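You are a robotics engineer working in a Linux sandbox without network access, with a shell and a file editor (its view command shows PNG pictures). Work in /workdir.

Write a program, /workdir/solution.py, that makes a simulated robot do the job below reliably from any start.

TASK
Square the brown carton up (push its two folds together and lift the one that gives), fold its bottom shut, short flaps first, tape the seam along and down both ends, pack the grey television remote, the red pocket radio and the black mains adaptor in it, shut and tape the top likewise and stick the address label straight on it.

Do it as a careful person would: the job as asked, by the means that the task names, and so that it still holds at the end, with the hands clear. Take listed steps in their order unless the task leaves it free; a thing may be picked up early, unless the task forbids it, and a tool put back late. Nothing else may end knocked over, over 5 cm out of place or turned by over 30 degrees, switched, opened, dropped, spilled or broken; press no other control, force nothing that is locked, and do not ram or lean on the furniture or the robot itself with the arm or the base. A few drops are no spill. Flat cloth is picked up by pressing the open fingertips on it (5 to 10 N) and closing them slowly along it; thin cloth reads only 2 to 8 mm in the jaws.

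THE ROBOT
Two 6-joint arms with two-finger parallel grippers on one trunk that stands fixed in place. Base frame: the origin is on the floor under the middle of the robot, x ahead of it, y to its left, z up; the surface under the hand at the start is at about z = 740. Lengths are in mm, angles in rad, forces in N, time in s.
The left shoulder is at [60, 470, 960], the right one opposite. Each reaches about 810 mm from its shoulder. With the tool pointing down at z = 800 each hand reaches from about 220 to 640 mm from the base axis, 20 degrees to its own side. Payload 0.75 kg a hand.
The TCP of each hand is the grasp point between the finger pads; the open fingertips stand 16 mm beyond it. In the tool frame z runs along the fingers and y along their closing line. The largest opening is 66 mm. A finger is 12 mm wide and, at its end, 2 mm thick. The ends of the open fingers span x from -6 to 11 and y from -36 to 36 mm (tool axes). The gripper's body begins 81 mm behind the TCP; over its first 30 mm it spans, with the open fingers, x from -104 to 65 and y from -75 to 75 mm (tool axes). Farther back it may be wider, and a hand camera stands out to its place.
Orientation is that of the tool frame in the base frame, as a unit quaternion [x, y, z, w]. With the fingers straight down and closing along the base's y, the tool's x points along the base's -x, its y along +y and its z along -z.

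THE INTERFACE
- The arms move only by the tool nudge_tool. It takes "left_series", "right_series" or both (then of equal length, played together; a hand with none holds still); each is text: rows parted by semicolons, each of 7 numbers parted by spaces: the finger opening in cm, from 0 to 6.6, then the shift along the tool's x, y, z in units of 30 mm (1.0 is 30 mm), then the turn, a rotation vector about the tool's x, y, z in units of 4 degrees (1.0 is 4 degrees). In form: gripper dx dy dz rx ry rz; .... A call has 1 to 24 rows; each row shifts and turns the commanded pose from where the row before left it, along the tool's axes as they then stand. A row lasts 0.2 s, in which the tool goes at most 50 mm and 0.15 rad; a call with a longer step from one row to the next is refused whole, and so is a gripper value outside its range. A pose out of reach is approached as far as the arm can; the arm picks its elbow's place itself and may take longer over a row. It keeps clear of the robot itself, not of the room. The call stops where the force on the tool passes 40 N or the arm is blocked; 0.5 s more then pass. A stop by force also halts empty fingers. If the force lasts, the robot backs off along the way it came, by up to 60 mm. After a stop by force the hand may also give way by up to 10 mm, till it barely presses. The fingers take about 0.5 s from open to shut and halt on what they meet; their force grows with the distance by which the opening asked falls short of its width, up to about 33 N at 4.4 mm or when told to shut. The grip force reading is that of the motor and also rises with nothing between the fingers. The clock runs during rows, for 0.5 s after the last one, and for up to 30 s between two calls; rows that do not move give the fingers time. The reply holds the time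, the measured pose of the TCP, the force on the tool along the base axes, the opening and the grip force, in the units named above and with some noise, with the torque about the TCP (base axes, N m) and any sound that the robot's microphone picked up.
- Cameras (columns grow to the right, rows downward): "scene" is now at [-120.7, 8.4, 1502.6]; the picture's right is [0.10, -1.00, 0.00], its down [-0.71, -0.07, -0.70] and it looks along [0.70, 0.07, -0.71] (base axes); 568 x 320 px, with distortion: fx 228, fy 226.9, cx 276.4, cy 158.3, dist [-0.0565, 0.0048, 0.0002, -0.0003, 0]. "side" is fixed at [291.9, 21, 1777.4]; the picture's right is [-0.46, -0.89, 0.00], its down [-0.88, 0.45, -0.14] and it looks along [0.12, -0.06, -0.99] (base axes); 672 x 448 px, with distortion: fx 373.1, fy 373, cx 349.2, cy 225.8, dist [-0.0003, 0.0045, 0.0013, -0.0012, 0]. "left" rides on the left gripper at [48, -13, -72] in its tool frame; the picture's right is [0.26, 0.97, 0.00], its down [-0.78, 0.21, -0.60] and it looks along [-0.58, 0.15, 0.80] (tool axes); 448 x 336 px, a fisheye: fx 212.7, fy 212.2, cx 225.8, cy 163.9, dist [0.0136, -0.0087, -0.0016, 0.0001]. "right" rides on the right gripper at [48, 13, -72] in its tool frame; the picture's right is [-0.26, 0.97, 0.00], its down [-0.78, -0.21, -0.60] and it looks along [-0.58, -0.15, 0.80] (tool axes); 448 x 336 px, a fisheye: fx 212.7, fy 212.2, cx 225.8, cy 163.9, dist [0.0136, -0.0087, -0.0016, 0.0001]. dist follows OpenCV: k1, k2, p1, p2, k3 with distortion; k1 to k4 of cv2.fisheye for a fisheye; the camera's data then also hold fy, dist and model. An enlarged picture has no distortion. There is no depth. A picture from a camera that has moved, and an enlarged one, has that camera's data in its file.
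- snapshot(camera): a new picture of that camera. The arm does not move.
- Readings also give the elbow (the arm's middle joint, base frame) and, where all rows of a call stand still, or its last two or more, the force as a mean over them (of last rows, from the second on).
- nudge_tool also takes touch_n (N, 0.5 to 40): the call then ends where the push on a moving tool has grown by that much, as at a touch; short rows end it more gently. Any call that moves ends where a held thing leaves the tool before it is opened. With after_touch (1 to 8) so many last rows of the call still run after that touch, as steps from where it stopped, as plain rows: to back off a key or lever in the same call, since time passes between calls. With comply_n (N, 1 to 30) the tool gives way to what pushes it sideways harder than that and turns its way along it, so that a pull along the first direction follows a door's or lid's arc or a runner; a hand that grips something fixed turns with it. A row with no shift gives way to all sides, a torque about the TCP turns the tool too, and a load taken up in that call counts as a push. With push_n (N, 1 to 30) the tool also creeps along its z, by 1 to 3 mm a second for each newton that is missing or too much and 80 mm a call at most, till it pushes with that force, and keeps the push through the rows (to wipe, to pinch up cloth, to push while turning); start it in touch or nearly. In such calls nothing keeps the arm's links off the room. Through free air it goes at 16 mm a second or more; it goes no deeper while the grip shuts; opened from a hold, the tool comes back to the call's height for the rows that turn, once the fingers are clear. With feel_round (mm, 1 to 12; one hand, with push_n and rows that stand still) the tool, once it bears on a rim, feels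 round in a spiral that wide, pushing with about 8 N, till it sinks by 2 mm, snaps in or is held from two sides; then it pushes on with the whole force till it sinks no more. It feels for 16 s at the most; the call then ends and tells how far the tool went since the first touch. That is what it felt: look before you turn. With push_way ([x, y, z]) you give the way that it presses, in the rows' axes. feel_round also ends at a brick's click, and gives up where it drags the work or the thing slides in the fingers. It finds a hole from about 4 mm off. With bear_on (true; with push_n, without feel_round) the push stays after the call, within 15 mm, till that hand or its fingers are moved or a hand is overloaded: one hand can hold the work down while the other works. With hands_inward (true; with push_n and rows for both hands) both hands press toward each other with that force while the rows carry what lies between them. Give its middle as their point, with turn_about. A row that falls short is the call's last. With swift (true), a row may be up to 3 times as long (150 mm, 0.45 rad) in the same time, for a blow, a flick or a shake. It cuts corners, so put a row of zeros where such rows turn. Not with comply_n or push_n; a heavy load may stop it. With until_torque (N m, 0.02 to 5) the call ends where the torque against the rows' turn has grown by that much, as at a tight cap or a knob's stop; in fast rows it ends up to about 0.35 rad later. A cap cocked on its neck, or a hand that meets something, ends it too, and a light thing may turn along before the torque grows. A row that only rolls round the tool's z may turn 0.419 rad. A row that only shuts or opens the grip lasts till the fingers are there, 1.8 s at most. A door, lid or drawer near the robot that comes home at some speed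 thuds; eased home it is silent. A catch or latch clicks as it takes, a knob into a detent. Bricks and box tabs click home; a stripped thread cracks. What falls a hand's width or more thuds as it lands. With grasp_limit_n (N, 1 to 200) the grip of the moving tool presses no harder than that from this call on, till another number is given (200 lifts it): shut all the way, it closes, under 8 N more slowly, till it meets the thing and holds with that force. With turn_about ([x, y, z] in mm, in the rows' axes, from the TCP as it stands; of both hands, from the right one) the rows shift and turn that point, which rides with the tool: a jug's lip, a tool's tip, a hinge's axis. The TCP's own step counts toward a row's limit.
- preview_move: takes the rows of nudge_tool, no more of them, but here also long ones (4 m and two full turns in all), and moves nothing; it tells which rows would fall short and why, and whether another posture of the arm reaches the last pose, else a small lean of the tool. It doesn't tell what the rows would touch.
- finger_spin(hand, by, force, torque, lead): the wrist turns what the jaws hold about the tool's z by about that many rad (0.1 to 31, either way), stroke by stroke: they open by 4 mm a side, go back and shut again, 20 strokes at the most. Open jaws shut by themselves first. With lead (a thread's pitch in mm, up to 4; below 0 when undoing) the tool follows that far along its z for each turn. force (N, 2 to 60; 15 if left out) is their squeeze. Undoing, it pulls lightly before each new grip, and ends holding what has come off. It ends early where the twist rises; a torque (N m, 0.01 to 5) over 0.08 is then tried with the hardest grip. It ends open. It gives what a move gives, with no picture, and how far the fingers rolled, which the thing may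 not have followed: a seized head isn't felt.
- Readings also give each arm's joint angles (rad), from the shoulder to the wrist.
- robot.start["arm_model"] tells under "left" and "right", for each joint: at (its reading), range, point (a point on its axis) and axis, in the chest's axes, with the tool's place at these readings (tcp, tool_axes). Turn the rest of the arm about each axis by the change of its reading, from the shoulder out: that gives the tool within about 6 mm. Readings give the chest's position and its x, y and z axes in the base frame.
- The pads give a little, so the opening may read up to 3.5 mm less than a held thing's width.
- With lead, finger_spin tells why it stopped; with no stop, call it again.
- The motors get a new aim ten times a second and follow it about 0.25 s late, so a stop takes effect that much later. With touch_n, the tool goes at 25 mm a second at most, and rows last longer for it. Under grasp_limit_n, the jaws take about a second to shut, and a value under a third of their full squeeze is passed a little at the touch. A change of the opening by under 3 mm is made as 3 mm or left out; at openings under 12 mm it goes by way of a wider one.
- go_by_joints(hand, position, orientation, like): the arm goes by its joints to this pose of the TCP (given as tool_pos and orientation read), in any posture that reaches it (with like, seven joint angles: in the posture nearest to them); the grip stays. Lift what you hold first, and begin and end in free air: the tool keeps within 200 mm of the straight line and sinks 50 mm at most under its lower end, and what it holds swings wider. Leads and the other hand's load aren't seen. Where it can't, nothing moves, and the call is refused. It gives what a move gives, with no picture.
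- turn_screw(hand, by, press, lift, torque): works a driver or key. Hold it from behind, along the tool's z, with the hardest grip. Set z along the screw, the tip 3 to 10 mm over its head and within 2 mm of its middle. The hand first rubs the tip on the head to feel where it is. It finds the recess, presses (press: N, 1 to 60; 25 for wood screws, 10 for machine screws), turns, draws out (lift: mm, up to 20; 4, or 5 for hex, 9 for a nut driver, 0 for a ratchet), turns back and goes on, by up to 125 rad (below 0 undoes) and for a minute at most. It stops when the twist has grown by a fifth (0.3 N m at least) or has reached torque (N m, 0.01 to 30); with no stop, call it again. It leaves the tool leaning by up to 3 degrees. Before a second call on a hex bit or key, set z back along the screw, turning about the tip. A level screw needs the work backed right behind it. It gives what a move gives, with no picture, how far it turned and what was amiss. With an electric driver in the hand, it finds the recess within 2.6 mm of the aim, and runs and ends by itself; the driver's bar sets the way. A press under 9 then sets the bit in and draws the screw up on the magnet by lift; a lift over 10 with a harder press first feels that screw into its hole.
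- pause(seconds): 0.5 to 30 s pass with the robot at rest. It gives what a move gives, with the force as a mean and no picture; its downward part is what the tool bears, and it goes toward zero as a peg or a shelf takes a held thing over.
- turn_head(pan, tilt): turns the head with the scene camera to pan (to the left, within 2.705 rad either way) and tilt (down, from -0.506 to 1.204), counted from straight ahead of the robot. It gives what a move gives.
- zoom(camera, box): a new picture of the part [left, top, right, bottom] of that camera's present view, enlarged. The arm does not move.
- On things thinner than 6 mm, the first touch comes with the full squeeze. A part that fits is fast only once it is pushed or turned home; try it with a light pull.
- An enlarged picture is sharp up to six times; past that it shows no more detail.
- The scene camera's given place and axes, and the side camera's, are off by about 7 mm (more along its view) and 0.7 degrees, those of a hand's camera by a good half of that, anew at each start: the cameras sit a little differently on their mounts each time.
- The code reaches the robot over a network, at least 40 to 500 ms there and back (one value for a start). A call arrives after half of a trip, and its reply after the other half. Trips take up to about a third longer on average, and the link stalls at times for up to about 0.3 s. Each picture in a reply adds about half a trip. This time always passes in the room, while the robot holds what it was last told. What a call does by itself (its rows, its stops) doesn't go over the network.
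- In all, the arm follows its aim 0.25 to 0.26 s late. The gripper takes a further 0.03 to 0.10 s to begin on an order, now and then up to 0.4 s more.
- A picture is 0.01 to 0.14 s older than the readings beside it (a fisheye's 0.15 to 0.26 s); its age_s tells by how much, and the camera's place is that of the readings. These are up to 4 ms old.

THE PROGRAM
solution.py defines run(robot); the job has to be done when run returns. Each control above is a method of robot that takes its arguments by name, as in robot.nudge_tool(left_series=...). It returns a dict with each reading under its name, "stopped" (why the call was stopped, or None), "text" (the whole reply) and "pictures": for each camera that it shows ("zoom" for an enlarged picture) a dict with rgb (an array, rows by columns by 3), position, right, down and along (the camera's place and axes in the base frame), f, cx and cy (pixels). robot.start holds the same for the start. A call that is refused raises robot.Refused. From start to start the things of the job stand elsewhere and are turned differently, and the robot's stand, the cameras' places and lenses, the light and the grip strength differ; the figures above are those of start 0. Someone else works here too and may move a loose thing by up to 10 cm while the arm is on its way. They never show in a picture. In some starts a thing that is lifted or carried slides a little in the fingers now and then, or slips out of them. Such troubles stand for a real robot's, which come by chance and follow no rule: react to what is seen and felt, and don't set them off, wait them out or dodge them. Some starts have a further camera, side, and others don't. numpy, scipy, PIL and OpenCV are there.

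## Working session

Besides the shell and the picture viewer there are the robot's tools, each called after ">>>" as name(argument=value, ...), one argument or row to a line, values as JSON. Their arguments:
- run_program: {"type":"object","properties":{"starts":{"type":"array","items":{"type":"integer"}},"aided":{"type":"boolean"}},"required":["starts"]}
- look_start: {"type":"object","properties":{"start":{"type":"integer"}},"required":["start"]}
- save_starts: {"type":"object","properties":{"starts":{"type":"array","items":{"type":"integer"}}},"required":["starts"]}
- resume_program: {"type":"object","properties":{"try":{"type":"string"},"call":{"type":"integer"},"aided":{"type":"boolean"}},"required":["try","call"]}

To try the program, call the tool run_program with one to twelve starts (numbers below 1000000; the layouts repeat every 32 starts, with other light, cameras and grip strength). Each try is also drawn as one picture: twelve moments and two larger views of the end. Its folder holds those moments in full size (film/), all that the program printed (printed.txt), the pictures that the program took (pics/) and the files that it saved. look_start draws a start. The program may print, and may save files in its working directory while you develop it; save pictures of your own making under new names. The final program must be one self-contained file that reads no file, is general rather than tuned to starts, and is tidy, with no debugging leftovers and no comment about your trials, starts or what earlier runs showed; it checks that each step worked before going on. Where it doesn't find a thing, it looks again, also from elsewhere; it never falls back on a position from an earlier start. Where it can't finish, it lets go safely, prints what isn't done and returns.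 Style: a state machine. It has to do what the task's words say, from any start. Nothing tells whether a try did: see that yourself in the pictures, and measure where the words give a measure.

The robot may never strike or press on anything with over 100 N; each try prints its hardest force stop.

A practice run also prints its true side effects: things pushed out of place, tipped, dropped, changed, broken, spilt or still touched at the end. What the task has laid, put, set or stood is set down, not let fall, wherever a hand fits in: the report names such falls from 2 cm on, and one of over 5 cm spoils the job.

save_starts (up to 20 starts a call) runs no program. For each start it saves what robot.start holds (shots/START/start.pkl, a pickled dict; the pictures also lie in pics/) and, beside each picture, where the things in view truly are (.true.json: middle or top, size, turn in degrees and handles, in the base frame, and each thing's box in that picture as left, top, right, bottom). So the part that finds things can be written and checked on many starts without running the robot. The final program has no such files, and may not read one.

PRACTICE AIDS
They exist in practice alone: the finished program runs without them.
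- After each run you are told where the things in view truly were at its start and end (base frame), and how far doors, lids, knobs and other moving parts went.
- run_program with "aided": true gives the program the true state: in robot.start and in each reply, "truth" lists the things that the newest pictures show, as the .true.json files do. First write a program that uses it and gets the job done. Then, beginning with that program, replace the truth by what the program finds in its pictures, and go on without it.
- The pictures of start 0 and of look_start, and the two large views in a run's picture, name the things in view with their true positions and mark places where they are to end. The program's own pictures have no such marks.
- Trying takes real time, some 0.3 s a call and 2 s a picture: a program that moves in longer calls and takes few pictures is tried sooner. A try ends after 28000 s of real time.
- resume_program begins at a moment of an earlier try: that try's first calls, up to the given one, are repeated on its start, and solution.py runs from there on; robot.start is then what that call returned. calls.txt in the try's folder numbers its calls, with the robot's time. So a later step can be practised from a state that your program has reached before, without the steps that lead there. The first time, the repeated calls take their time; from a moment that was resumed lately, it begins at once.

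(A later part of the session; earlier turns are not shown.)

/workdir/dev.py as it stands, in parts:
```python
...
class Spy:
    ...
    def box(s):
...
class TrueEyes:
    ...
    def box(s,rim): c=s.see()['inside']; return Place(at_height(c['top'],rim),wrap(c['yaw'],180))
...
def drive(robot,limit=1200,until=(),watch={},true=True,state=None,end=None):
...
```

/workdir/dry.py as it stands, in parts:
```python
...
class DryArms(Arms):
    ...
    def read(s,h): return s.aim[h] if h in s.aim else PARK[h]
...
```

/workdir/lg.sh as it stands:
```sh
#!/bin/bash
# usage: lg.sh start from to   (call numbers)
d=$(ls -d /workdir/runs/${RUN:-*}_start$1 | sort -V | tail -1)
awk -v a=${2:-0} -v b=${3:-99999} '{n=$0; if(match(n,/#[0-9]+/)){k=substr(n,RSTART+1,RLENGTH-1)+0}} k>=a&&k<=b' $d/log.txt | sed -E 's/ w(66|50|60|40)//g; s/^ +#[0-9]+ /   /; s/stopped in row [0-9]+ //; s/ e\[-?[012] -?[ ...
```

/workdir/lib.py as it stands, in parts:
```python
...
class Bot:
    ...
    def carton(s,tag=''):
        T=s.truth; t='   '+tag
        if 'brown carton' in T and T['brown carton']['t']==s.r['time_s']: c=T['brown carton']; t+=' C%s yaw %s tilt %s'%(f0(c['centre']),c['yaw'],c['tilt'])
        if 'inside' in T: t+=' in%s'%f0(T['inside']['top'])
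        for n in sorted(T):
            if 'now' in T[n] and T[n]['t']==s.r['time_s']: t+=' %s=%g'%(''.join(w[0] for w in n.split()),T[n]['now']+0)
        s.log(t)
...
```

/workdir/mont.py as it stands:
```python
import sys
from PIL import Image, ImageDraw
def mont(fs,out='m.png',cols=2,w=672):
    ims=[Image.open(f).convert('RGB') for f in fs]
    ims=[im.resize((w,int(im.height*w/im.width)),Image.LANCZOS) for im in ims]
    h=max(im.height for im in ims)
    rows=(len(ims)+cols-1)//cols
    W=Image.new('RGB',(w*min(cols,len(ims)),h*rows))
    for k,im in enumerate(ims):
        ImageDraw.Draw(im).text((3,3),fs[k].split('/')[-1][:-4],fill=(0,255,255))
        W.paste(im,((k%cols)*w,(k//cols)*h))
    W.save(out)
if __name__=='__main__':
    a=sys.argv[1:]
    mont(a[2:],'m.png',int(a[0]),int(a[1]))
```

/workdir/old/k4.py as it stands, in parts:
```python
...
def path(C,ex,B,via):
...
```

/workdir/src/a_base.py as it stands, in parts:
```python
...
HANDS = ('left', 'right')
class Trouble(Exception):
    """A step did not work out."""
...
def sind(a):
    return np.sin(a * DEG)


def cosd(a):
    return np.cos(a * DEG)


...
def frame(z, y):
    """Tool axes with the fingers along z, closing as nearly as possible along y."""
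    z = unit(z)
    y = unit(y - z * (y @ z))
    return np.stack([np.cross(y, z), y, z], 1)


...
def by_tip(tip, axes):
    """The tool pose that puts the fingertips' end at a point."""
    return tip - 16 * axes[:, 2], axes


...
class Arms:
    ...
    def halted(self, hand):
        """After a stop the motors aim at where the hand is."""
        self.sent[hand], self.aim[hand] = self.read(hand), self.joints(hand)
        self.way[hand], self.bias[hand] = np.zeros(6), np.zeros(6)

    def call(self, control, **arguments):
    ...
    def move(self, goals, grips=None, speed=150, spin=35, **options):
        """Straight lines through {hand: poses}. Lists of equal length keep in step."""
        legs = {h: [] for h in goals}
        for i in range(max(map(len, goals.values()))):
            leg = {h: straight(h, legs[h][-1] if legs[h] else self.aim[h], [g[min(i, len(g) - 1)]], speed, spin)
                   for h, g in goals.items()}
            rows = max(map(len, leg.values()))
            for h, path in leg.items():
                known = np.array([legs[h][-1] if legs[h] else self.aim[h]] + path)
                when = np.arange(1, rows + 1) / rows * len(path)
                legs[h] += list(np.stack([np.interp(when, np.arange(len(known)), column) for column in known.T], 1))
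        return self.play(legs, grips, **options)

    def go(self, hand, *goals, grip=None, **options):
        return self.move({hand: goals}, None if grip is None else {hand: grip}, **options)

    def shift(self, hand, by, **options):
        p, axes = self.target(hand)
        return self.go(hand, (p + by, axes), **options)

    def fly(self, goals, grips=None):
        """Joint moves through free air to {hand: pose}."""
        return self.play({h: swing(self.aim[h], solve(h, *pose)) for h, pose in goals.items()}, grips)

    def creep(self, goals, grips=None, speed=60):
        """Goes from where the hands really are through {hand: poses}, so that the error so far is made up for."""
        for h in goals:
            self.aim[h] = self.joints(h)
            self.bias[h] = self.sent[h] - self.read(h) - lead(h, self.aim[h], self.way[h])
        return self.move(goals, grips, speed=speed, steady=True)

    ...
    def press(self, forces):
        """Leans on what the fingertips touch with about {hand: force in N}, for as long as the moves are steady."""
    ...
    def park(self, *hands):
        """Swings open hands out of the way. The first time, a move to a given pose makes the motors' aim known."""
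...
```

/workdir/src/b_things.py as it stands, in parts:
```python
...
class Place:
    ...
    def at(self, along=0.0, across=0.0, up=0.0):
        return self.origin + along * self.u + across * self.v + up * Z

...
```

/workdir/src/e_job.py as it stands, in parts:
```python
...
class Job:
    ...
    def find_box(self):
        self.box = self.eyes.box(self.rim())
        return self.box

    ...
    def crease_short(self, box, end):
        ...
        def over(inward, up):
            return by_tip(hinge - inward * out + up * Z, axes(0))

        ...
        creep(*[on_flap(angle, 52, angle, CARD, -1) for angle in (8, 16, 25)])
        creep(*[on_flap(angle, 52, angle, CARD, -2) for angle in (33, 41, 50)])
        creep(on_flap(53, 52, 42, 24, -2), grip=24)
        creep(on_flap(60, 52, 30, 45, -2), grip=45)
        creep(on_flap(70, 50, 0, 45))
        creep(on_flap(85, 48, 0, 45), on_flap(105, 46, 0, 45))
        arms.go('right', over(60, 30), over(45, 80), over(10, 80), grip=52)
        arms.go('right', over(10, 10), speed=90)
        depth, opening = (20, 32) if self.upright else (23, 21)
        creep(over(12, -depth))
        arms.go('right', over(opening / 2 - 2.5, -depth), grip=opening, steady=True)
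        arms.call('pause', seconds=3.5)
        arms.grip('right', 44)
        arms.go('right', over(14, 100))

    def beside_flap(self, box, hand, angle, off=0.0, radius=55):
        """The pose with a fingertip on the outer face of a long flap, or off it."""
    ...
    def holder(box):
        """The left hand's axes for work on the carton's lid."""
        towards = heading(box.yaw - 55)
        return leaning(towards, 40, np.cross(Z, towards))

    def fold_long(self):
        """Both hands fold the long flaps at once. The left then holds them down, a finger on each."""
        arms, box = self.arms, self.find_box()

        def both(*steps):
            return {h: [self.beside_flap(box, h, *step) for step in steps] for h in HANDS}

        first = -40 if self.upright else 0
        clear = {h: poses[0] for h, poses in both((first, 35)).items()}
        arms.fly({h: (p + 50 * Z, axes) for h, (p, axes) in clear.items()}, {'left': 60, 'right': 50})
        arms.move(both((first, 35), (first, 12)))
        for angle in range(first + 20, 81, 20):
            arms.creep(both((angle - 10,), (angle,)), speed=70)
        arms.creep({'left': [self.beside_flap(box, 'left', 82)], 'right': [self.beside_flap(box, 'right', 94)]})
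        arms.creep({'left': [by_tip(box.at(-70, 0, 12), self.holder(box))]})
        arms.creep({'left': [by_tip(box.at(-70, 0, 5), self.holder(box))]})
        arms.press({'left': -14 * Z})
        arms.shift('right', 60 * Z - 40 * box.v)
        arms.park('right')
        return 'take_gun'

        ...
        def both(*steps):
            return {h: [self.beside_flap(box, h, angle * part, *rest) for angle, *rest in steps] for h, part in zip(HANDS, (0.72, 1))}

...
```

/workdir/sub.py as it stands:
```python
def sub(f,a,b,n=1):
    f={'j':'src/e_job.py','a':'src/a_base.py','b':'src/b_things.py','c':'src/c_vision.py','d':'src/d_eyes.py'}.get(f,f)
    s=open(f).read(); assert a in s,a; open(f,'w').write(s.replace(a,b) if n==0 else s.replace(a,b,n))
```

View /workdir/m.png

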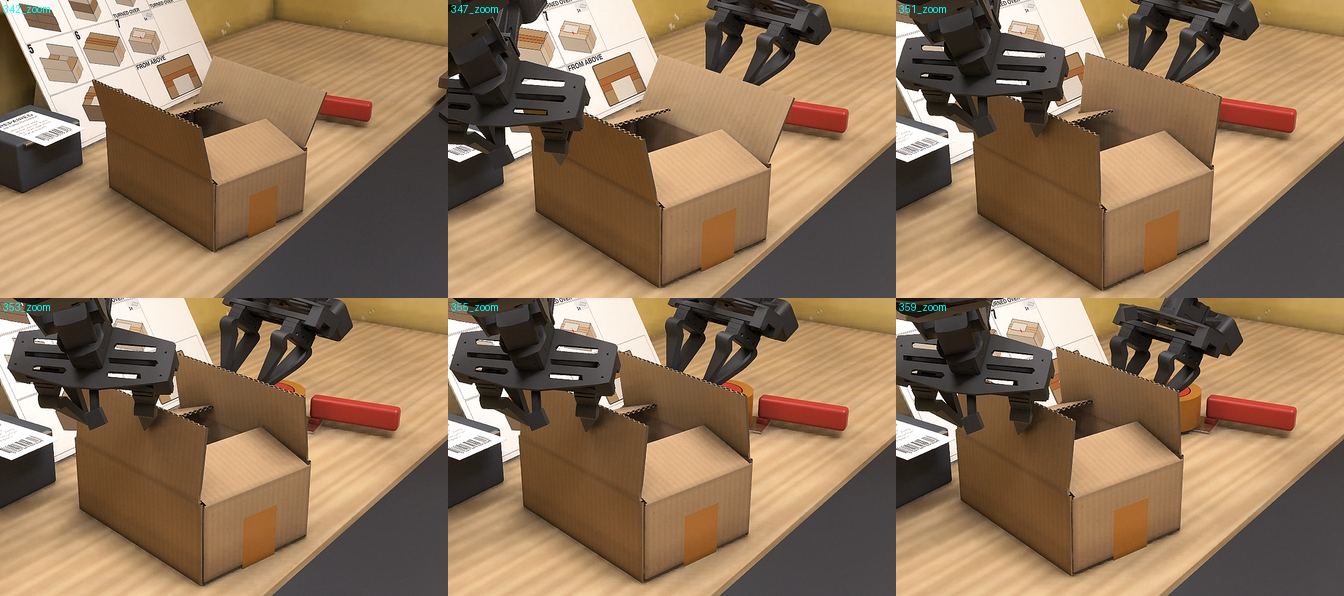

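```bash
cd /workdir; python3 - <<'E'
from sub import sub
sub('j',"arms.call('pause', seconds=3.5)","arms.call('pause', seconds=25 if self.upright else 5)")
sub('a',"""                for h in paths:
                    self.halted(h)
                return False
            self.sent.update(batch[-1])
        return True
""","""                for h in HANDS:
                    self.halted(h)
                self.adrift.update(HANDS)
                raise Trouble('the arm was stopped')
            self.sent.update(batch[-1])
""")
sub('a',' False after a stop."""','"""')
sub('a',"""            if not off or not self.creep(off):
                return
""","""            if off:
                self.creep(off)
""")
E
sed -i 's/return self.play(/self.play(/; s/return self.move(/self.move(/; s/return self.go(/self.go(/' src/a_base.py
cat > solution.py <<'E'
import sys; sys.path.insert(0,'/workdir')
from dev import *
def run(robot):
    drive(robot,900,until=('label',),watch={'tape':(500,'side')})
E
python3 dry.py 13; grep -n "stopped\|STOP" -r runs/0[345]*_start13/log.txt | cut -c1-150 | tail -12
```

```text
runs/043_start13/log.txt:19:     #165 STOP stopped in row 6 (right hand): the force on the tool passed its limit at 40 N (the reading
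runs/043_start13/log.txt:22:     #169 STOP stopped in row 2 (left hand): the force on the tool passed its limit at 40 N (the readings
runs/045_start13/log.txt:19:     #152 STOP stopped in row 2 (left hand): the force on the tool passed its limit at 40 N (the readings
runs/045_start13/log.txt:21:     #153 STOP stopped in row 3 (left hand): the force on the tool passed its limit at 40 N (the readings
runs/045_start13/log.txt:23:     #154 STOP stopped in row 4 (left hand): the force on the tool passed its limit at 40 N (the readings
runs/049_start13/log.txt:27:     #238 STOP stopped in row 3 (right hand): the force on the tool passed its limit at 44 N (the reading
runs/051_start13/log.txt:85:     #307 STOP stopped in row 3 (left hand): the force on the tool passed its limit at 40 N (the readings
runs/051_start13/log.txt:87:     #309 STOP stopped in row 4 (left hand): the force on the tool passed its limit at 40 N (the readings
runs/051_start13/log.txt:89:     #311 STOP stopped in row 4 (left hand): the force on the tool passed its limit at 40 N (the readings
runs/051_start13/log.txt:91:     #313 STOP stopped in row 4 (left hand): the force on the tool passed its limit at 40 N (the readings
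runs/051_start13/log.txt:93:     #315 STOP stopped in row 12 (left hand): the arm was blocked (hand on something outside); the comman
runs/051_start13/log.txt:95:     #317 STOP stopped in row 10 (left hand): the force on the tool passed its limit at 40 N (the reading
```

>>> resume_program(
  try="051_start13",
  call=258,
  aided=true,
)

```text
start 13: the program ran to its end; ended at 549 s after 44 calls; force stops 1, the hardest at 40 N; side effects: parcel back top is still touched; parcel front top is still touched; picture: runs/052_start13/film.png
truly, at the start (base frame, mm): brown carton middle [383.0, -131.0, 742.0], turned -88.0 degrees; grey television remote middle [367.0, 111.0, 750.0], turned -88.0 degrees; brown carton inside top [343.0, -132.0, 818.0], turned -88.0 degrees; red pocket radio middle [323.0, 44.0, 754.0], turned 89.0 degrees; black mains adaptor middle [545.0, 80.0, 755.0], turned -90.0 degrees; address label middle [629.0, -100.0, 815.0], turned -90.0 degrees; brown carton back wall middle [388.0, -280.0, 751.0], turned to 178.0 degrees (shut 90.0, open 0.0); brown carton back bottom flap middle [304.0, -283.0, 751.0], turned to 0.0 degrees (shut 90.0, open 0.0); brown carton front bottom flap middle [299.0, -133.0, 742.0], turned to 0.0 degrees (shut 90.0, open 0.0); brown carton left wall middle [381.0, -96.0, 748.0], turned to 2.0 degrees (shut 90.0, open 0.0); brown carton back top flap middle [471.0, -278.0, 751.0], turned to 0.0 degrees (shut 90.0, open 0.0); brown carton right bottom flap middle [309.0, -318.0, 744.0], turned to -0.0 degrees (shut 90.0, open 0.0); brown carton left bottom flap middle [302.0, -98.0, 748.0], turned to 0.0 degrees (shut 90.0, open 0.0); brown carton front top flap middle [466.0, -128.0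, 742.0], turned to 0.0 degrees (shut 90.0, open 0.0); brown carton left top flap middle [461.0, -93.0, 748.0], turned to 0.0 degrees (shut 90.0, open 0.0); label feeder middle [655.0, -100.0, 777.0], turned -90.0 degrees
truly, at the end (base frame, mm): brown carton middle [428.0, -94.0, 787.0], turned -14.0 degrees; grey television remote middle [419.0, -130.0, 757.0], turned -102.0 degrees; brown carton inside top [409.0, -169.0, 748.0], turned -14.0 degrees; red pocket radio middle [362.0, -185.0, 761.0], turned 77.0 degrees; black mains adaptor middle [457.0, -213.0, 762.0], turned -103.0 degrees; address label middle [629.0, -100.0, 815.0], turned -90.0 degrees; brown carton back top flap middle [392.0, -236.0, 871.0], turned to 11.2 degrees (shut 90.0, open 0.0); brown carton front top flap middle [426.0, -101.0, 871.0], turned to 10.3 degrees (shut 90.0, open 0.0); brown carton back wall middle [390.0, -243.0, 787.0], turned to 90.0 degrees (shut 90.0, open 0.0); brown carton left top flap middle [336.0, -151.0, 838.0], turned to 76.5 degrees (shut 90.0, open 0.0); brown carton right top flap middle [482.0, -187.0, 839.0], turned to 75.4 degrees (shut 90.0, open 0.0); brown carton back bottom flap middle [399.0, -206.0, 742.0], turned to 90.0 degrees (shut 90.0, open 0.0); brown carton front bottom flap middle [418.0, -131.0, 742.0], turned to 90.0 degrees (shut 90.0, open 0.0); brown carton left wall middle [300.0, -142.0, 787.0], turned to 90.0 degrees (shut 90.0, open 0.0); brown carton right wall middle [517.0, -196.0, 787.0], turned to 90.0 degrees (shut 90.0, open 0.0); brown carton left bottom flap middle [337.0, -151.0, 745.0], turned to 89.7 degrees (shut 90.0, open 0.0)
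truly, parts that move: brown carton back wall turns from 90 (shut) to 0 (open) degrees: 178 at the start, 88.2 to 178 on the way, 90 at the end; brown carton back bottom flap turns from 90 (shut) to 0 (open) degrees: 0 at the start, 0 to 90 on the way, 90 at the end; brown carton front bottom flap turns from 90 (shut) to 0 (open) degrees: 0 at the start, 0 to 90.2 on the way, 90 at the end; brown carton left wall turns from 90 (shut) to 0 (open) degrees: 2 at the start, 2 to 91.8 on the way, 90 at the end; brown carton back top flap turns from 90 (shut) to 0 (open) degrees: 0 at the start, -28.8 to 11.5 on the way, 11.2 at the end; brown carton right bottom flap turns from 90 (shut) to 0 (open) degrees: -0 at the start, -0 to 89.9 on the way, 89.7 at the end; brown carton left bottom flap turns from 90 (shut) to 0 (open) degrees: 0 at the start, 0 to 89.9 on the way, 89.7 at the end; brown carton front top flap turns from 90 (shut) to 0 (open) degrees: 0 at the start, -14.5 to 10.4 on the way, 10.3 at the end
```

```bash
cd /workdir; W=200 ./lg.sh 13 268 330 | sed -E 's/in\[[^]]*\]//' | grep -E "13[0-9] |fold_long|STOP|Troub" | cut -c1-150
```

```text
#271 crease_short:131 |R[294 -142 811] F[2 4 10] w52 ||  y-13 sq92 bt-29 ft-14 lt116
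#272 crease_short:132 |R[294 -142 810] F[-4 -3 8] w33 ||  y-13 sq92 bt-29 ft-14 lt125
#274 crease_short:134 |R[294 -143 808] e[-1 -1 -3] F[-6 -6 4] w44 ||  y-13 sq92 bt-29 ft-14 lt123
#275 crease_short:135 |R[294 -144 931] F[0 -1 -8] w44 ||  y-12 sq92 bt-29 ft-14 lt76
#289 crease_short:131 |R[488 -178 814] e[1 1 3] F[5 5 8] w52 ||  y-13 sq92 bt-29 ft-14 lt76 rt117
#290 crease_short:132 |R[488 -177 813] F[15 9 5] w33 ||  y-13 sq92 bt-29 ft-14 lt76 rt124
#292 crease_short:134 |R[486 -178 813] F[-2 -1 2] w44 ||  y-13 sq92 bt-29 ft-14 lt76 rt119
#293 crease_short:135 |R[480 -177 926] e[-5 1 -5] F[-3 -1 -8] w44 ||  y-13 sq92 bt-29 ft-14 lt76 rt75
== fold_long call 295 t 537
#297 fold_long:161 |L[434 -17 926] F[-12 12 1] |R[359 -313 925] e[-3 2 -0] F[2 -1 6] ||  y-13 sq92 bt-29 ft-14 lt76 rt75
#298 fold_long:162 |L[428 -33 873] e[-3 1 -3] F[-12 14 1] |R[362 -297 876] e[-3 1 1] F[-11 -4 1]
#299 fold_long:164 |L[428 -59 887] F[-14 16 -1] |R[371 -274 886] F[-10 -5 -0] ||  y-13 sq92 bt-18 ft-14 lt76 rt75
#300 fold_long:164 |L[423 -74 892] F[-14 21 0] |R[374 -260 888] e[-1 -4 -3] F[-12 -8 0] ||  y-13 sq92 bt-7 ft-2 lt76 rt75
#301 fold_long:164 |L[425 -88 890] e[8 7 2] F[-16 31 3] w59 |R[381 -241 889] e[1 -3 1] F[-14 -18 3] ||  y-13 sq90 bt12 ft10 lt77 rt75
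   STOP (left hand): the force on the tool passed its limit at 40 N (the readings
Traceback (most recent call last):  File "/workdir/src/e_job.py", line 164, in fold_longjob.Trouble: the arm was stopped
```

```bash
cd /workdir; python3 - <<'E'
from sub import sub
sub('j',"arms.call('pause', seconds=25 if self.upright else 5)","arms.call('pause', seconds=6)")
s=open('src/e_job.py').read()
a=s.index("        def both(*steps):\n            return {h: [self.beside_flap(box, h, *step) for step in steps] for h in HANDS}")
b=s.index("        arms.creep({'left': [self.beside_flap(box, 'left', 82)]")
s=s[:a]+'''        def fold(hands, first, last):
            def beside(*steps):
                return {h: [self.beside_flap(box, h, *step) for step in steps] for h in hands}

            clear = {h: (poses[0][0] + 50 * Z, poses[0][1]) for h, poses in beside((first, 35)).items()}
            arms.fly(clear, {h: 60 if h == 'left' else 50 for h in hands})
            arms.move(beside((first, 35), (first, 12)))
            for angle in range(first + 20, last + 1, 20):
                arms.creep(beside((angle - 10,), (angle,)), speed=70)

        if self.upright:
            self.span_short_flaps(box, lambda: fold(['left'], -30, 50))
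            arms.creep({'left': [self.beside_flap(box, 'left', angle) for angle in (65, 80)]})
            fold(['right'], -40, 80)
        else:
            fold(HANDS, 0, 80)
'''+s[b:]
s=s.replace('''    def fold_long(self):''','''    def span_short_flaps(self, box, meanwhile):
        """The right hand holds both short flaps down: a fingertip on the near one, a finger's back on the far one."""
        arms = self.arms
        axes = frame(0.25 * box.v - Z * cosd(30) - box.u * sind(30), -box.u)

        def pose(up):
            return by_tip(box.at(-52, -5, up) - 34 * axes[:, 1], axes)

        arms.fly({'right': pose(130)}, {'right': 66})
        arms.go('right', pose(35))
        arms.creep({'right': [pose(-7)]})
        meanwhile()
        arms.go('right', pose(130))
        arms.park('right')

    def fold_long(self):''')
open('src/e_job.py','w').write(s)
E
cat > solution.py <<'E'
import sys; sys.path.insert(0,'/workdir')
from dev import *
def run(robot):
    drive(robot,900,until=('label',),watch={'tape':(500,'side'),'fold_long':(500,'side')})
E
python3 dry.py 13 0 7 19 22 29
```

```text
(no output)
```

>>> resume_program(
  try="051_start13",
  call=295,
  aided=true,
)

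```text
start 13: the program ran to its end; ended at 623 s after 133 calls; force stops 0; side effects: parcel left is still touched; parcel gun is still touched; picture: runs/053_start13/film.png
truly, at the start (base frame, mm): brown carton middle [383.0, -131.0, 742.0], turned -88.0 degrees; grey television remote middle [367.0, 111.0, 750.0], turned -88.0 degrees; brown carton inside top [343.0, -132.0, 818.0], turned -88.0 degrees; red pocket radio middle [323.0, 44.0, 754.0], turned 89.0 degrees; black mains adaptor middle [545.0, 80.0, 755.0], turned -90.0 degrees; address label middle [629.0, -100.0, 815.0], turned -90.0 degrees; brown carton back wall middle [388.0, -280.0, 751.0], turned to 178.0 degrees (shut 90.0, open 0.0); brown carton back bottom flap middle [304.0, -283.0, 751.0], turned to 0.0 degrees (shut 90.0, open 0.0); brown carton front bottom flap middle [299.0, -133.0, 742.0], turned to 0.0 degrees (shut 90.0, open 0.0); brown carton left wall middle [381.0, -96.0, 748.0], turned to 2.0 degrees (shut 90.0, open 0.0); brown carton back top flap middle [471.0, -278.0, 751.0], turned to 0.0 degrees (shut 90.0, open 0.0); brown carton right bottom flap middle [309.0, -318.0, 744.0], turned to -0.0 degrees (shut 90.0, open 0.0); brown carton left bottom flap middle [302.0, -98.0, 748.0], turned to 0.0 degrees (shut 90.0, open 0.0); brown carton front top flap middle [466.0, -128.0, 742.0], turned to 0.0 degrees (shut 90.0, open 0.0); brown carton left top flap middle [461.0, -93.0, 748.0], turned to 0.0 degrees (shut 90.0, open 0.0); label feeder middle [655.0, -100.0, 777.0], turned -90.0 degrees
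truly, at the end (base frame, mm): brown carton middle [287.0, -174.0, 787.0], turned 5.0 degrees; red pocket radio middle [246.0, -283.0, 761.0], turned 95.0 degrees; black mains adaptor middle [337.0, -272.0, 762.0], turned -82.0 degrees; address label middle [629.0, -100.0, 815.0], turned -90.0 degrees; red tape gun middle [237.0, -242.0, 1041.0], turned 4.0 degrees; brown carton right wall middle [403.0, -242.0, 787.0], turned to 91.5 degrees (shut 90.0, open 0.0); brown carton right top flap middle [365.0, -244.0, 835.0], turned to 81.5 degrees (shut 90.0, open 0.0); brown carton right bottom flap middle [364.0, -244.0, 745.0], turned to 89.7 degrees (shut 90.0, open 0.0); brown carton front top flap middle [287.0, -179.0, 871.0], turned to 7.2 degrees (shut 90.0, open 0.0); brown carton front bottom flap middle [290.0, -212.0, 742.0], turned to 90.0 degrees (shut 90.0, open 0.0); brown carton back wall middle [295.0, -328.0, 787.0], turned to 88.5 degrees (shut 90.0, open 0.0); brown carton left top flap middle [211.0, -258.0, 850.0], turned to 56.6 degrees (shut 90.0, open 0.0); brown carton back top flap middle [296.0, -336.0, 870.0], turned to -13.2 degrees (shut 90.0, open 0.0); brown carton left wall middle [180.0, -260.0, 787.0], turned to 91.5 degrees (shut 90.0, open 0.0); label feeder middle [655.0, -100.0, 777.0], turned -90.0 degrees; carton leaflet middle [738.0, -380.0, 873.0], turned -90.0 degrees
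truly, parts that move: brown carton back wall turns from 90 (shut) to 0 (open) degrees: 178 at the start, 88.2 to 178 on the way, 88.5 at the end; brown carton back bottom flap turns from 90 (shut) to 0 (open) degrees: 0 at the start, 0 to 90 on the way, 90 at the end; brown carton front bottom flap turns from 90 (shut) to 0 (open) degrees: 0 at the start, 0 to 90.1 on the way, 90 at the end; brown carton left wall turns from 90 (shut) to 0 (open) degrees: 2 at the start, 2 to 91.8 on the way, 91.5 at the end; brown carton back top flap turns from 90 (shut) to 0 (open) degrees: 0 at the start, -34.1 to 4.2 on the way, -13.2 at the end; brown carton right bottom flap turns from 90 (shut) to 0 (open) degrees: -0 at the start, -0 to 89.8 on the way, 89.7 at the end; brown carton left bottom flap turns from 90 (shut) to 0 (open) degrees: 0 at the start, 0 to 89.8 on the way, 89.7 at the end; brown carton front top flap turns from 90 (shut) to 0 (open) degrees: 0 at the start, -14.1 to 34.3 on the way, 7.2 at the end
```

```bash
cd /workdir; W=200 ./lg.sh 13 295 345 | sed -E 's/ F\[[^]]*\]//g' | cut -c1-150; d=runs/053_start13/pics; python3 mont.py 3 448 $(ls $d/*zoom.png | sort -V | head -13 | tail -12)
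```

```text
#297 span_short_flaps:160 |R[369 -170 949] e[-3 1 -1] || in[394 -176 748] y-13 sq92 bt-29 ft-14 lt72 rt70
#299 span_short_flaps:161 |R[368 -171 856] e[-5 1 1]
#301 span_short_flaps:162 |R[372 -170 813] || in[401 -177 748] y-13 sq92 bt-29 ft-14 lt96 rt103
#303 fold:176 |L[435 -19 930] e[1 3 -1] || in[401 -177 748] y-13 sq92 bt-29 ft-14 lt97 rt104
#305 fold:177 |L[430 -40 880]
#307 fold:179 |L[423 -69 889] || in[401 -177 748] y-13 sq92 bt-29 ft-14 lt98 rt104
#309 fold:179 |L[421 -86 890] || in[401 -178 748] y-13 sq92 bt-29 lt98 rt104
#311 fold:179 |L[417 -105 887] || in[401 -178 748] y-14 sq92 bt-29 ft20 lt98 rt104
#313 fold:179 |L[415 -123 882] e[3 -1 8] || in[402 -184 748] y-14 sq92 bt-29 ft34 lt99 rt104
#315 span_short_flaps:164 |R[371 -174 948] || C[413 -117 787] y-9 sq92 bt-29 ft28 lt81 rt87
#317 span_short_flaps:165 |R[326 -537 1054]
#319 fold_long:183 |L[404 -136 838] e[-3 2 -11] || in[397 -223 748] y-2 sq92 bt-28 ft15 lt73 rt86
#321 fold:176 |R[359 -315 925] e[-3 1 -1] || in[397 -224 748] y-1 sq92 bt-28 ft15 lt73 rt86
#323 fold:177 |R[363 -300 875] || in[397 -224 748] y-1 sq92 bt-34 ft15 lt73 rt86
#325 fold:179 |R[369 -275 885] || in[397 -224 748] y-1 sq92 bt-29 ft15 lt73 rt86
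#327 fold:179 |R[376 -259 891]
#329 fold:179 |R[379 -240 888]
#331 fold:179 |R[384 -223 879] || in[397 -225 748] y-1 sq92 bt-29 ft15 lt73 rt86
#333 fold:179 |R[385 -205 866]
#335 fold:179 |R[391 -199 853] e[1 -1 4] || in[397 -225 748] y-1 sq92 bt-18 ft15 lt73 rt86
#337 fold_long:187 |L[406 -139 844] |R[394 -194 835] e[4 0 0] || in[397 -225 748] y-1 sq92 bt-6 ft15 lt78 rt86
#339 fold_long:188 |L[334 -153 847] e[8 7 -0] w59 || in[391 -233 748] y3 sq92 bt4 ft16 lt74 rt86
#341 fold_long:189 |L[326 -158 841] e[-0 3 0] w59 || in[392 -236 748] y5 sq92 bt4 ft16 lt75
#343 fold_long:190 |L[320 -147 805] e[-5 9 -35] || in[390 -232 748] y4 sq92 bt4 ft15 lt74
#345 fold_long:191 |R[379 -234 891] e[-2 -1 -4] || in[390 -232 748] y4 sq92 bt-6 ft14 lt73 rt85
```

View /workdir/m.png

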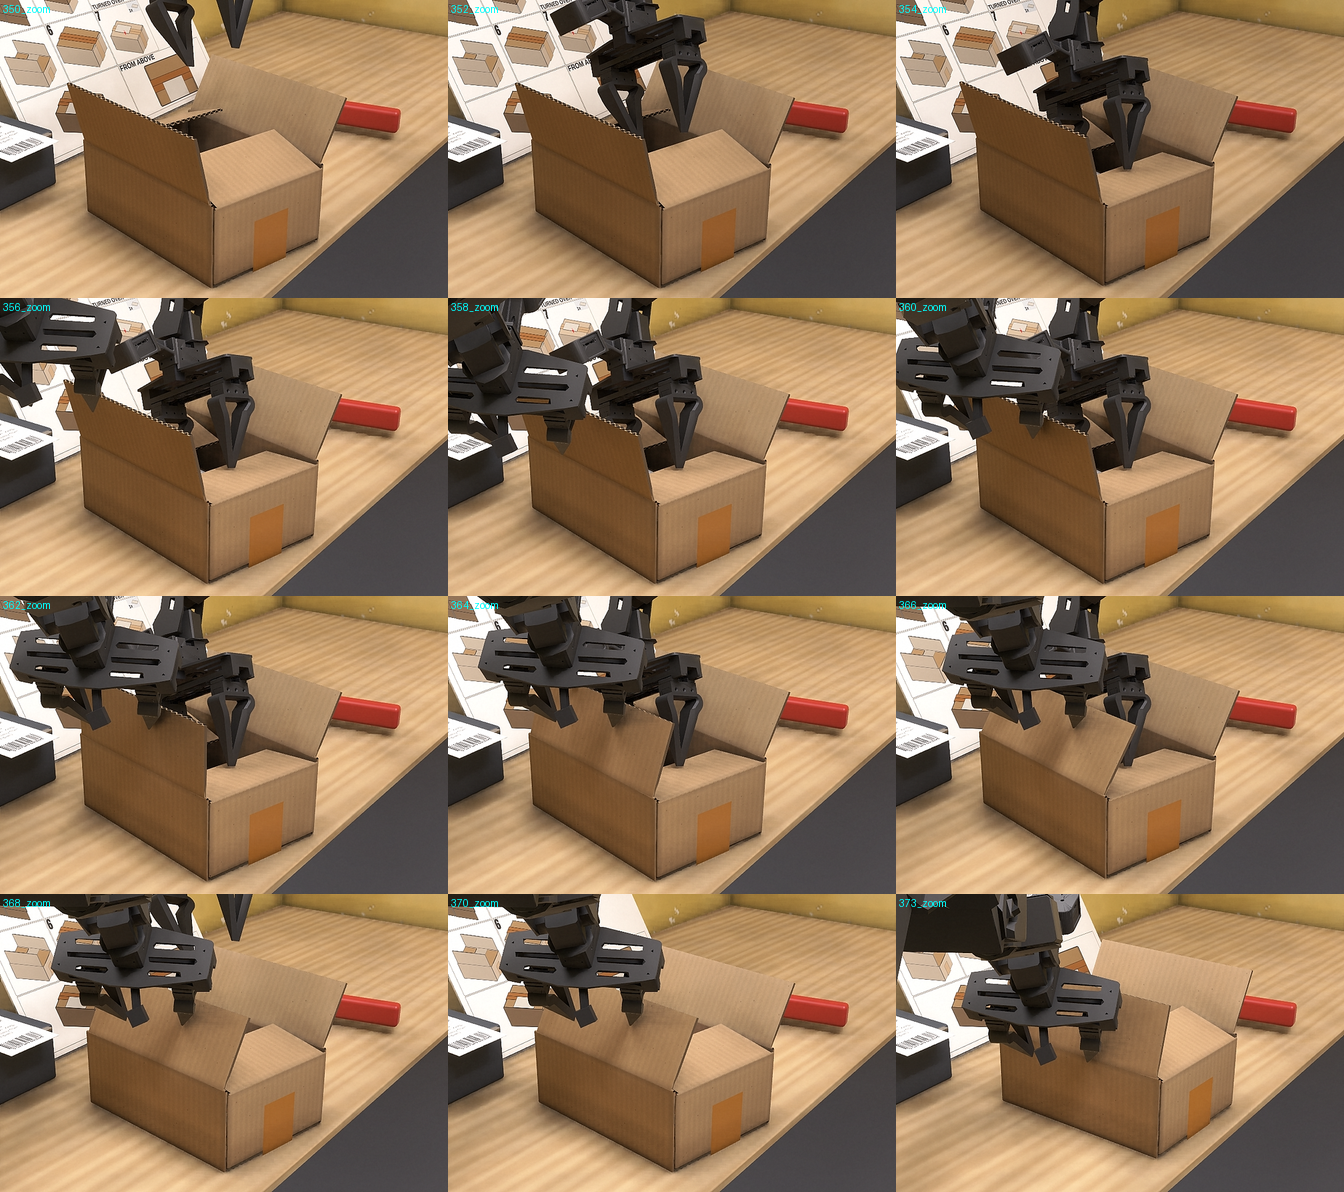

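```bash
cd /workdir; python3 - <<'E'
s=open('src/e_job.py').read()
a=s.index("    def span_short_flaps")
b=s.index("        arms.creep({'left': [by_tip(box.at(-70, 0, 12), self.holder(box))]})")
s=s[:a]+'''    def approach_flaps(self, box, hands, angle, radius=55):
        far, near = ({h: self.beside_flap(box, h, angle, off, radius) for h in hands} for off in (35, 12))
        self.arms.fly({h: (p + 50 * Z, axes) for h, (p, axes) in far.items()}, {h: 60 if h == 'left' else 50 for h in hands})
        self.arms.move({h: [far[h], near[h]] for h in hands})

    def fold_left_first(self, box):
        """Over the packed things the short flaps stay up a little. The right hand spans them and holds them down, a
        fingertip on the near one and a finger's back on the far one, while the left folds its flap and pins the carton."""
        arms = self.arms
        axes = frame(0.25 * box.v - Z * cosd(30) - box.u * sind(30), -box.u)

        def span(up):
            return by_tip(box.at(-52, -12, up) - 34 * axes[:, 1], axes)

        def fold(*steps):
            """The fingertip slides toward the hinge, so that its friction bears down on the carton."""
            arms.creep({'left': [self.beside_flap(box, 'left', angle, 0, radius) for angle, radius in steps]})

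        arms.fly({'right': span(130)}, {'right': 66})
        arms.go('right', span(35))
        arms.creep({'right': [span(-5)]})
        self.approach_flaps(box, ['left'], -25, 64)
        fold((-10, 66), (5, 66))
        fold((15, 63), (25, 58))
        fold((35, 52), (45, 46))
        arms.go('right', span(130))
        fold((60, 41), (75, 36))
        arms.creep({'left': [by_tip(box.at(-30, 42, 4), self.holder(box))]})
        arms.press({'left': -14 * Z})
        arms.park('right')

    def fold_long(self):
        """Folds the long flaps. The left hand then holds them down, a finger on each."""
        arms, box = self.arms, self.find_box()
        hands, first = (['right'], -40) if self.upright else (HANDS, 0)
        if self.upright:
            self.fold_left_first(box)
        self.approach_flaps(box, hands, first)
        for angle in range(first + 20, 81, 20):
            arms.creep({h: [self.beside_flap(box, h, angle - 10), self.beside_flap(box, h, angle)] for h in hands}, speed=70)
        arms.creep({h: [self.beside_flap(box, h, 82 if h == 'left' else 94)] for h in hands})
        if self.upright:
            arms.shift('left', 12 * Z)
'''+s[b:]
open('src/e_job.py','w').write(s)
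E
cat > solution.py <<'E'
import sys; sys.path.insert(0,'/workdir')
from dev import *
def run(robot):
    drive(robot,900,until=('tape',),watch={'fold_long':(500,'side')})
E
python3 dry.py 13 0 7 19 22 29
```

```text
(no output)
```

>>> resume_program(
  try="051_start13",
  call=295,
  aided=true,
)

```text
start 13: the program ran to its end; ended at 544 s after 50 calls; force stops 1, the hardest at 40 N; side effects: parcel front top is still touched; parcel left top is still touched; parcel back top is still touched; parcel right top is still touched; picture: runs/054_start13/film.png
truly, at the start (base frame, mm): brown carton middle [383.0, -131.0, 742.0], turned -88.0 degrees; grey television remote middle [367.0, 111.0, 750.0], turned -88.0 degrees; brown carton inside top [343.0, -132.0, 818.0], turned -88.0 degrees; red pocket radio middle [323.0, 44.0, 754.0], turned 89.0 degrees; black mains adaptor middle [545.0, 80.0, 755.0], turned -90.0 degrees; address label middle [629.0, -100.0, 815.0], turned -90.0 degrees; brown carton back wall middle [388.0, -280.0, 751.0], turned to 178.0 degrees (shut 90.0, open 0.0); brown carton back bottom flap middle [304.0, -283.0, 751.0], turned to 0.0 degrees (shut 90.0, open 0.0); brown carton front bottom flap middle [299.0, -133.0, 742.0], turned to 0.0 degrees (shut 90.0, open 0.0); brown carton left wall middle [381.0, -96.0, 748.0], turned to 2.0 degrees (shut 90.0, open 0.0); brown carton back top flap middle [471.0, -278.0, 751.0], turned to 0.0 degrees (shut 90.0, open 0.0); brown carton right bottom flap middle [309.0, -318.0, 744.0], turned to -0.0 degrees (shut 90.0, open 0.0); brown carton left bottom flap middle [302.0, -98.0, 748.0], turned to 0.0 degrees (shut 90.0, open 0.0); brown carton front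 top flap middle [466.0, -128.0, 742.0], turned to 0.0 degrees (shut 90.0, open 0.0); brown carton left top flap middle [461.0, -93.0, 748.0], turned to 0.0 degrees (shut 90.0, open 0.0); label feeder middle [655.0, -100.0, 777.0], turned -90.0 degrees
truly, at the end (base frame, mm): brown carton middle [377.0, -154.0, 787.0], turned 14.0 degrees; grey television remote middle [385.0, -187.0, 757.0], turned -73.0 degrees; brown carton inside top [396.0, -228.0, 748.0], turned 14.0 degrees; red pocket radio middle [359.0, -268.0, 761.0], turned 104.0 degrees; black mains adaptor middle [455.0, -243.0, 762.0], turned -75.0 degrees; address label middle [629.0, -100.0, 815.0], turned -90.0 degrees; brown carton front top flap middle [378.0, -155.0, 871.0], turned to 2.7 degrees (shut 90.0, open 0.0); brown carton right top flap middle [468.0, -209.0, 843.0], turned to 68.9 degrees (shut 90.0, open 0.0); brown carton left top flap middle [322.0, -248.0, 840.0], turned to 73.5 degrees (shut 90.0, open 0.0); brown carton back top flap middle [410.0, -301.0, 871.0], turned to 3.6 degrees (shut 90.0, open 0.0); brown carton front bottom flap middle [387.0, -191.0, 742.0], turned to 89.9 degrees (shut 90.0, open 0.0); brown carton back wall middle [411.0, -304.0, 787.0], turned to 88.3 degrees (shut 90.0, open 0.0); brown carton back bottom flap middle [402.0, -267.0, 742.0], turned to 90.0 degrees (shut 90.0, open 0.0); brown carton right wall middle [503.0, -201.0, 787.0], turned to 91.7 degrees (shut 90.0, open 0.0); brown carton right bottom flap middle [465.0, -209.0, 745.0], turned to 89.7 degrees (shut 90.0, open 0.0); brown carton left bottom flap middle [323.0, -248.0, 745.0], turned to 89.7 degrees (shut 90.0, open 0.0)
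truly, parts that move: brown carton back wall turns from 90 (shut) to 0 (open) degrees: 178 at the start, 88.3 to 178 on the way, 88.3 at the end; brown carton back bottom flap turns from 90 (shut) to 0 (open) degrees: 0 at the start, 0 to 90 on the way, 90 at the end; brown carton front bottom flap turns from 90 (shut) to 0 (open) degrees: 0 at the start, 0 to 90 on the way, 89.9 at the end; brown carton left wall turns from 90 (shut) to 0 (open) degrees: 2 at the start, 2 to 91.7 on the way, 91.6 at the end; brown carton back top flap turns from 90 (shut) to 0 (open) degrees: 0 at the start, -41.6 to 3.6 on the way, 3.6 at the end; brown carton right bottom flap turns from 90 (shut) to 0 (open) degrees: -0 at the start, -0 to 89.7 on the way, 89.7 at the end; brown carton left bottom flap turns from 90 (shut) to 0 (open) degrees: 0 at the start, 0 to 89.7 on the way, 89.7 at the end; brown carton front top flap turns from 90 (shut) to 0 (open) degrees: 0 at the start, -14 to 14.5 on the way, 2.7 at the end
```

```bash
cd /workdir; W=200 ./lg.sh 13 295 365 | sed -E 's/ F\[[^]]*\]//g' | cut -c1-150
```

```text
#297 fold_left_first:170 |R[369 -177 949] || in[394 -176 748] y-13 sq92 bt-29 ft-14 lt72 rt70
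#299 fold_left_first:171 |R[367 -178 856] e[-4 1 1]
#301 fold_left_first:172 |R[370 -177 815] || in[399 -177 748] y-13 sq92 bt-29 ft-14 lt94 rt102
#303 approach_flaps:154 |L[433 -21 941] || in[399 -177 748] y-13 sq92 bt-29 ft-14 lt95 rt103
#305 approach_flaps:155 |L[430 -42 891]
#307 fold:168 |L[422 -81 903] || in[400 -178 748] y-13 sq92 bt-29 ft-4 lt96 rt103
#309 fold:168 |L[419 -101 894] e[3 1 5] || in[400 -178 748] y-13 sq92 bt-29 ft14 lt96 rt103
#311 fold:168 |L[412 -111 868] e[-2 1 -3] || C[405 -118 787] y-6 sq92 bt-29 ft11 lt96 rt103
#313 fold_left_first:177 |R[372 -179 948] || C[401 -124 788] y-4 sq92 bt-29 ft5 lt73 rt80
#315 fold:168 |L[411 -118 851] || in[395 -206 748] y-3 sq92 bt-29 ft3 lt73 rt75
#317 fold_left_first:179 |L[378 -128 833] e[4 0 -6] || in[392 -215 748] y1 sq92 bt-29 ft2 lt73 rt70
#319 fold_left_first:180 |L[370 -116 798] e[-8 11 -34]
#321 fold_left_first:181 |R[326 -538 1055]
#323 approach_flaps:154 |R[359 -318 925]
#325 approach_flaps:155 |R[367 -301 882] e[1 -1 6] || C[392 -120 788] y3 sq92 bt-42 ft2 lt73 rt70
#327 fold_long:191 |R[366 -274 880] e[-4 2 -6] || C[392 -121 788] y4 sq92 bt-32 ft2 lt73 rt70
#329 fold_long:191 |R[375 -260 888] e[0 -1 -3] || C[392 -121 788] y4 sq92 bt-29 ft2 lt73 rt70
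#331 fold_long:191 |R[379 -240 889]
#333 fold_long:191 |R[384 -220 880]
#335 fold_long:191 |R[386 -207 868]
#337 fold_long:191 |R[389 -197 848]
#339 fold_long:192 |R[392 -195 837] || C[392 -121 788] y4 sq92 bt-29 ft2 lt77 rt70
#341 fold_long:194 |L[383 -119 832] e[5 9 -13] || in[396 -205 748] y4 sq92 bt-21 ft2 lt76 rt70
#343 fold_long:195 |L[322 -160 850] e[-3 -0 3] || in[395 -226 748] y14 sq92 bt3 ft2 lt73 rt69
   STOP (left hand): the force on the tool passed its limit at 40 N (the readings
Traceback (most recent call last):  File "/workdir/src/e_job.py", line 196, in fold_longjob.Trouble: the arm was stopped
```

```bash
cd /workdir; d=runs/054_start13/pics; python3 mont.py 2 672 $(ls $d/*zoom.png | sort -V | head -9 | tail -4); W=200 ./lg.sh 13 303 313 | cut -c1-120; RUN=053 W=200 ./lg.sh 13 305 315 | cut -c1-120
```

```text
#303 approach_flaps:154 |L[433 -21 941] F[-13 14 -1] || in[399 -177 748] y-13 sq92 bt-29 ft-14 lt95 rt103
#305 approach_flaps:155 |L[430 -42 891] F[-12 15 0]
#307 fold:168 |L[422 -81 903] F[-14 20 -1] || in[400 -178 748] y-13 sq92 bt-29 ft-4 lt96 rt103
#309 fold:168 |L[419 -101 894] e[3 1 5] F[-13 22 1] || in[400 -178 748] y-13 sq92 bt-29 ft14 lt96 rt103
#311 fold:168 |L[412 -111 868] e[-2 1 -3] F[-10 20 4] || C[405 -118 787] y-6 sq92 bt-29 ft11 lt96 rt103
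#313 fold_left_first:177 |R[372 -179 948] F[-1 -2 -8] || C[401 -124 788] y-4 sq92 bt-29 ft5 lt73 rt80
#305 fold:177 |L[430 -40 880] F[-12 14 1]
#307 fold:179 |L[423 -69 889] F[-14 17 1] || in[401 -177 748] y-13 sq92 bt-29 ft-14 lt98 rt104
#309 fold:179 |L[421 -86 890] F[-14 22 0] || in[401 -178 748] y-13 sq92 bt-29 lt98 rt104
#311 fold:179 |L[417 -105 887] F[-14 24 1] || in[401 -178 748] y-14 sq92 bt-29 ft20 lt98 rt104
#313 fold:179 |L[415 -123 882] e[3 -1 8] F[-13 23 4] || in[402 -184 748] y-14 sq92 bt-29 ft34 lt99 rt104
#315 span_short_flaps:164 |R[371 -174 948] F[-1 -1 -8] || C[413 -117 787] y-9 sq92 bt-29 ft28 lt81 rt87
```

View /workdir/m.png

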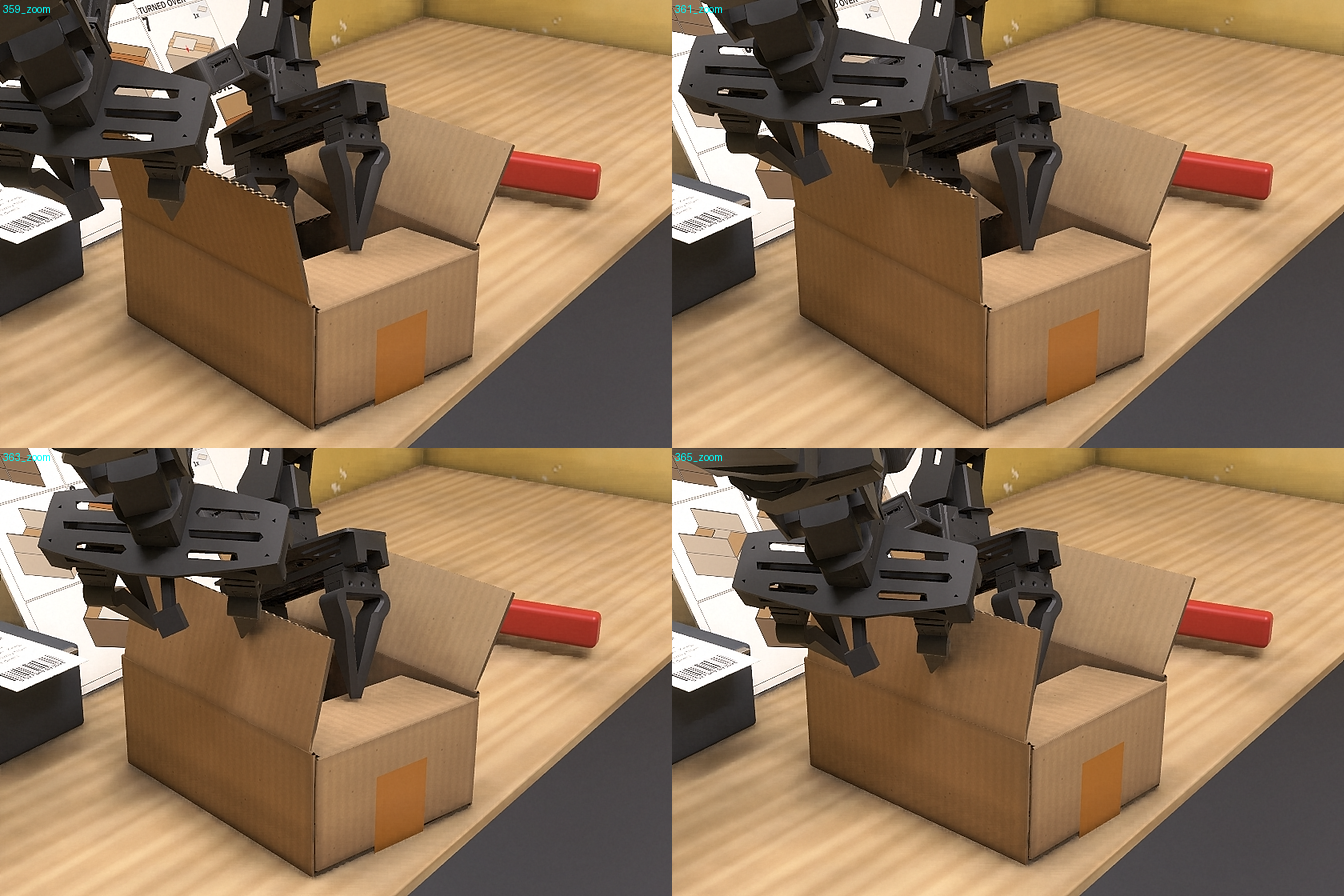

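```bash
cd /workdir; RUN=053 W=200 ./lg.sh 13 343 372 | sed -E 's/ F\[[^]]*\]//g; s/gun\[.*\|R/R/' | cut -c1-130 | head -12; RUN=050 W=200 ./lg.sh 13 156 166 | sed -E 's/ F\[[^]]*\]//g' | cut -c1-150
```

```text
#343 fold_long:190 |L[320 -147 805] e[-5 9 -35] || in[390 -232 748] y4 sq92 bt4 ft15 lt74
#345 fold_long:191 |R[379 -234 891] e[-2 -1 -4] || in[390 -232 748] y4 sq92 bt-6 ft14 lt73 rt85
#347 fold_long:192 |R[326 -537 1052] e[-3 2 -3]
== take_gun call 349 t 548
#351 take_gun:210 |R[393 -537 838]
#352 take_gun:211 |R[392 -536 778] e[-3 1 -0]
#353 take_gun:212 |R[397 -537 747]
#354 take_gun:213 R[397 -538 747] w22
#355 take_gun:214 R[463 -420 961] e[-3 1 -7] w22
#356 take_gun:215 R[465 -421 1178] e[-0 -0 -10] w22
== tape call 357 t 563
#359 tape:255 R[142 0 -48] e[-4 2 -9] w22
#158 spread:344 |L[404 -131 948] |R[379 -235 949]
#159 spread:345 |L[403 -129 892] e[-3 0 2] |R[378 -236 892]
#160 spread:346 |L[412 -92 882] e[-2 -6 16] |R[371 -291 860] e[1 2 5] || in[390 -185 748] y-11 sq92 bt-55 ft-29
#162 spread:348 |L[416 -85 972] e[1 1 -4] |R[368 -294 964] || in[387 -178 748] y-13 sq92 bt-29 ft-14
#163 spread:349 |L[328 400 1057] |R[327 -539 1055] || in[387 -178 748] y-13 sq92 bt-29
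== pack call 164 t 294
```

```bash
cd /workdir; cp src/e_job.py old/e_job_span.py; python3 - <<'E'
from sub import sub
s=open('src/e_job.py').read()
a=s.index("    def approach_flaps")
b=s.index("        arms.creep({'left': [by_tip(box.at(-70, 0, 12), self.holder(box))]})")
s=s[:a]+'''    def fold_long(self):
        """Both hands fold the long flaps at once. The left then holds them down, a finger on each."""
        arms, box = self.arms, self.find_box()

        def both(*steps):
            return {h: [self.beside_flap(box, h, *step) for step in steps] for h in HANDS}

        first = -40 if self.upright else 0
        clear = {h: poses[0] for h, poses in both((first, 35)).items()}
        arms.fly({h: (p + 50 * Z, axes) for h, (p, axes) in clear.items()}, {'left': 60, 'right': 50})
        arms.move(both((first, 35), (first, 12)))
        for angle in range(first + 20, 81, 20):
            arms.creep(both((angle - 10,), (angle,)), speed=70)
        arms.creep({'left': [self.beside_flap(box, 'left', 82)], 'right': [self.beside_flap(box, 'right', 94)]})
'''+s[b:]
open('src/e_job.py','w').write(s)
sub('j',"""        depth, opening = (20, 32) if self.upright else (23, 21)
        creep(over(12, -depth))
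        arms.go('right', over(opening / 2 - 2.5, -depth), grip=opening, steady=True)
        arms.call('pause', seconds=6)""","""        creep(over(12, -23))
        arms.go('right', over(8, -23), grip=21, steady=True)
        arms.call('pause', seconds=22 if self.upright else 6)""")
E
cat > solution.py <<'E'
import sys; sys.path.insert(0,'/workdir')
from dev import *
def run(robot):
    drive(robot,900,until=('tape',))
E
python3 dry.py 13 0 7 19 22 29
```

```text
(no output)
```

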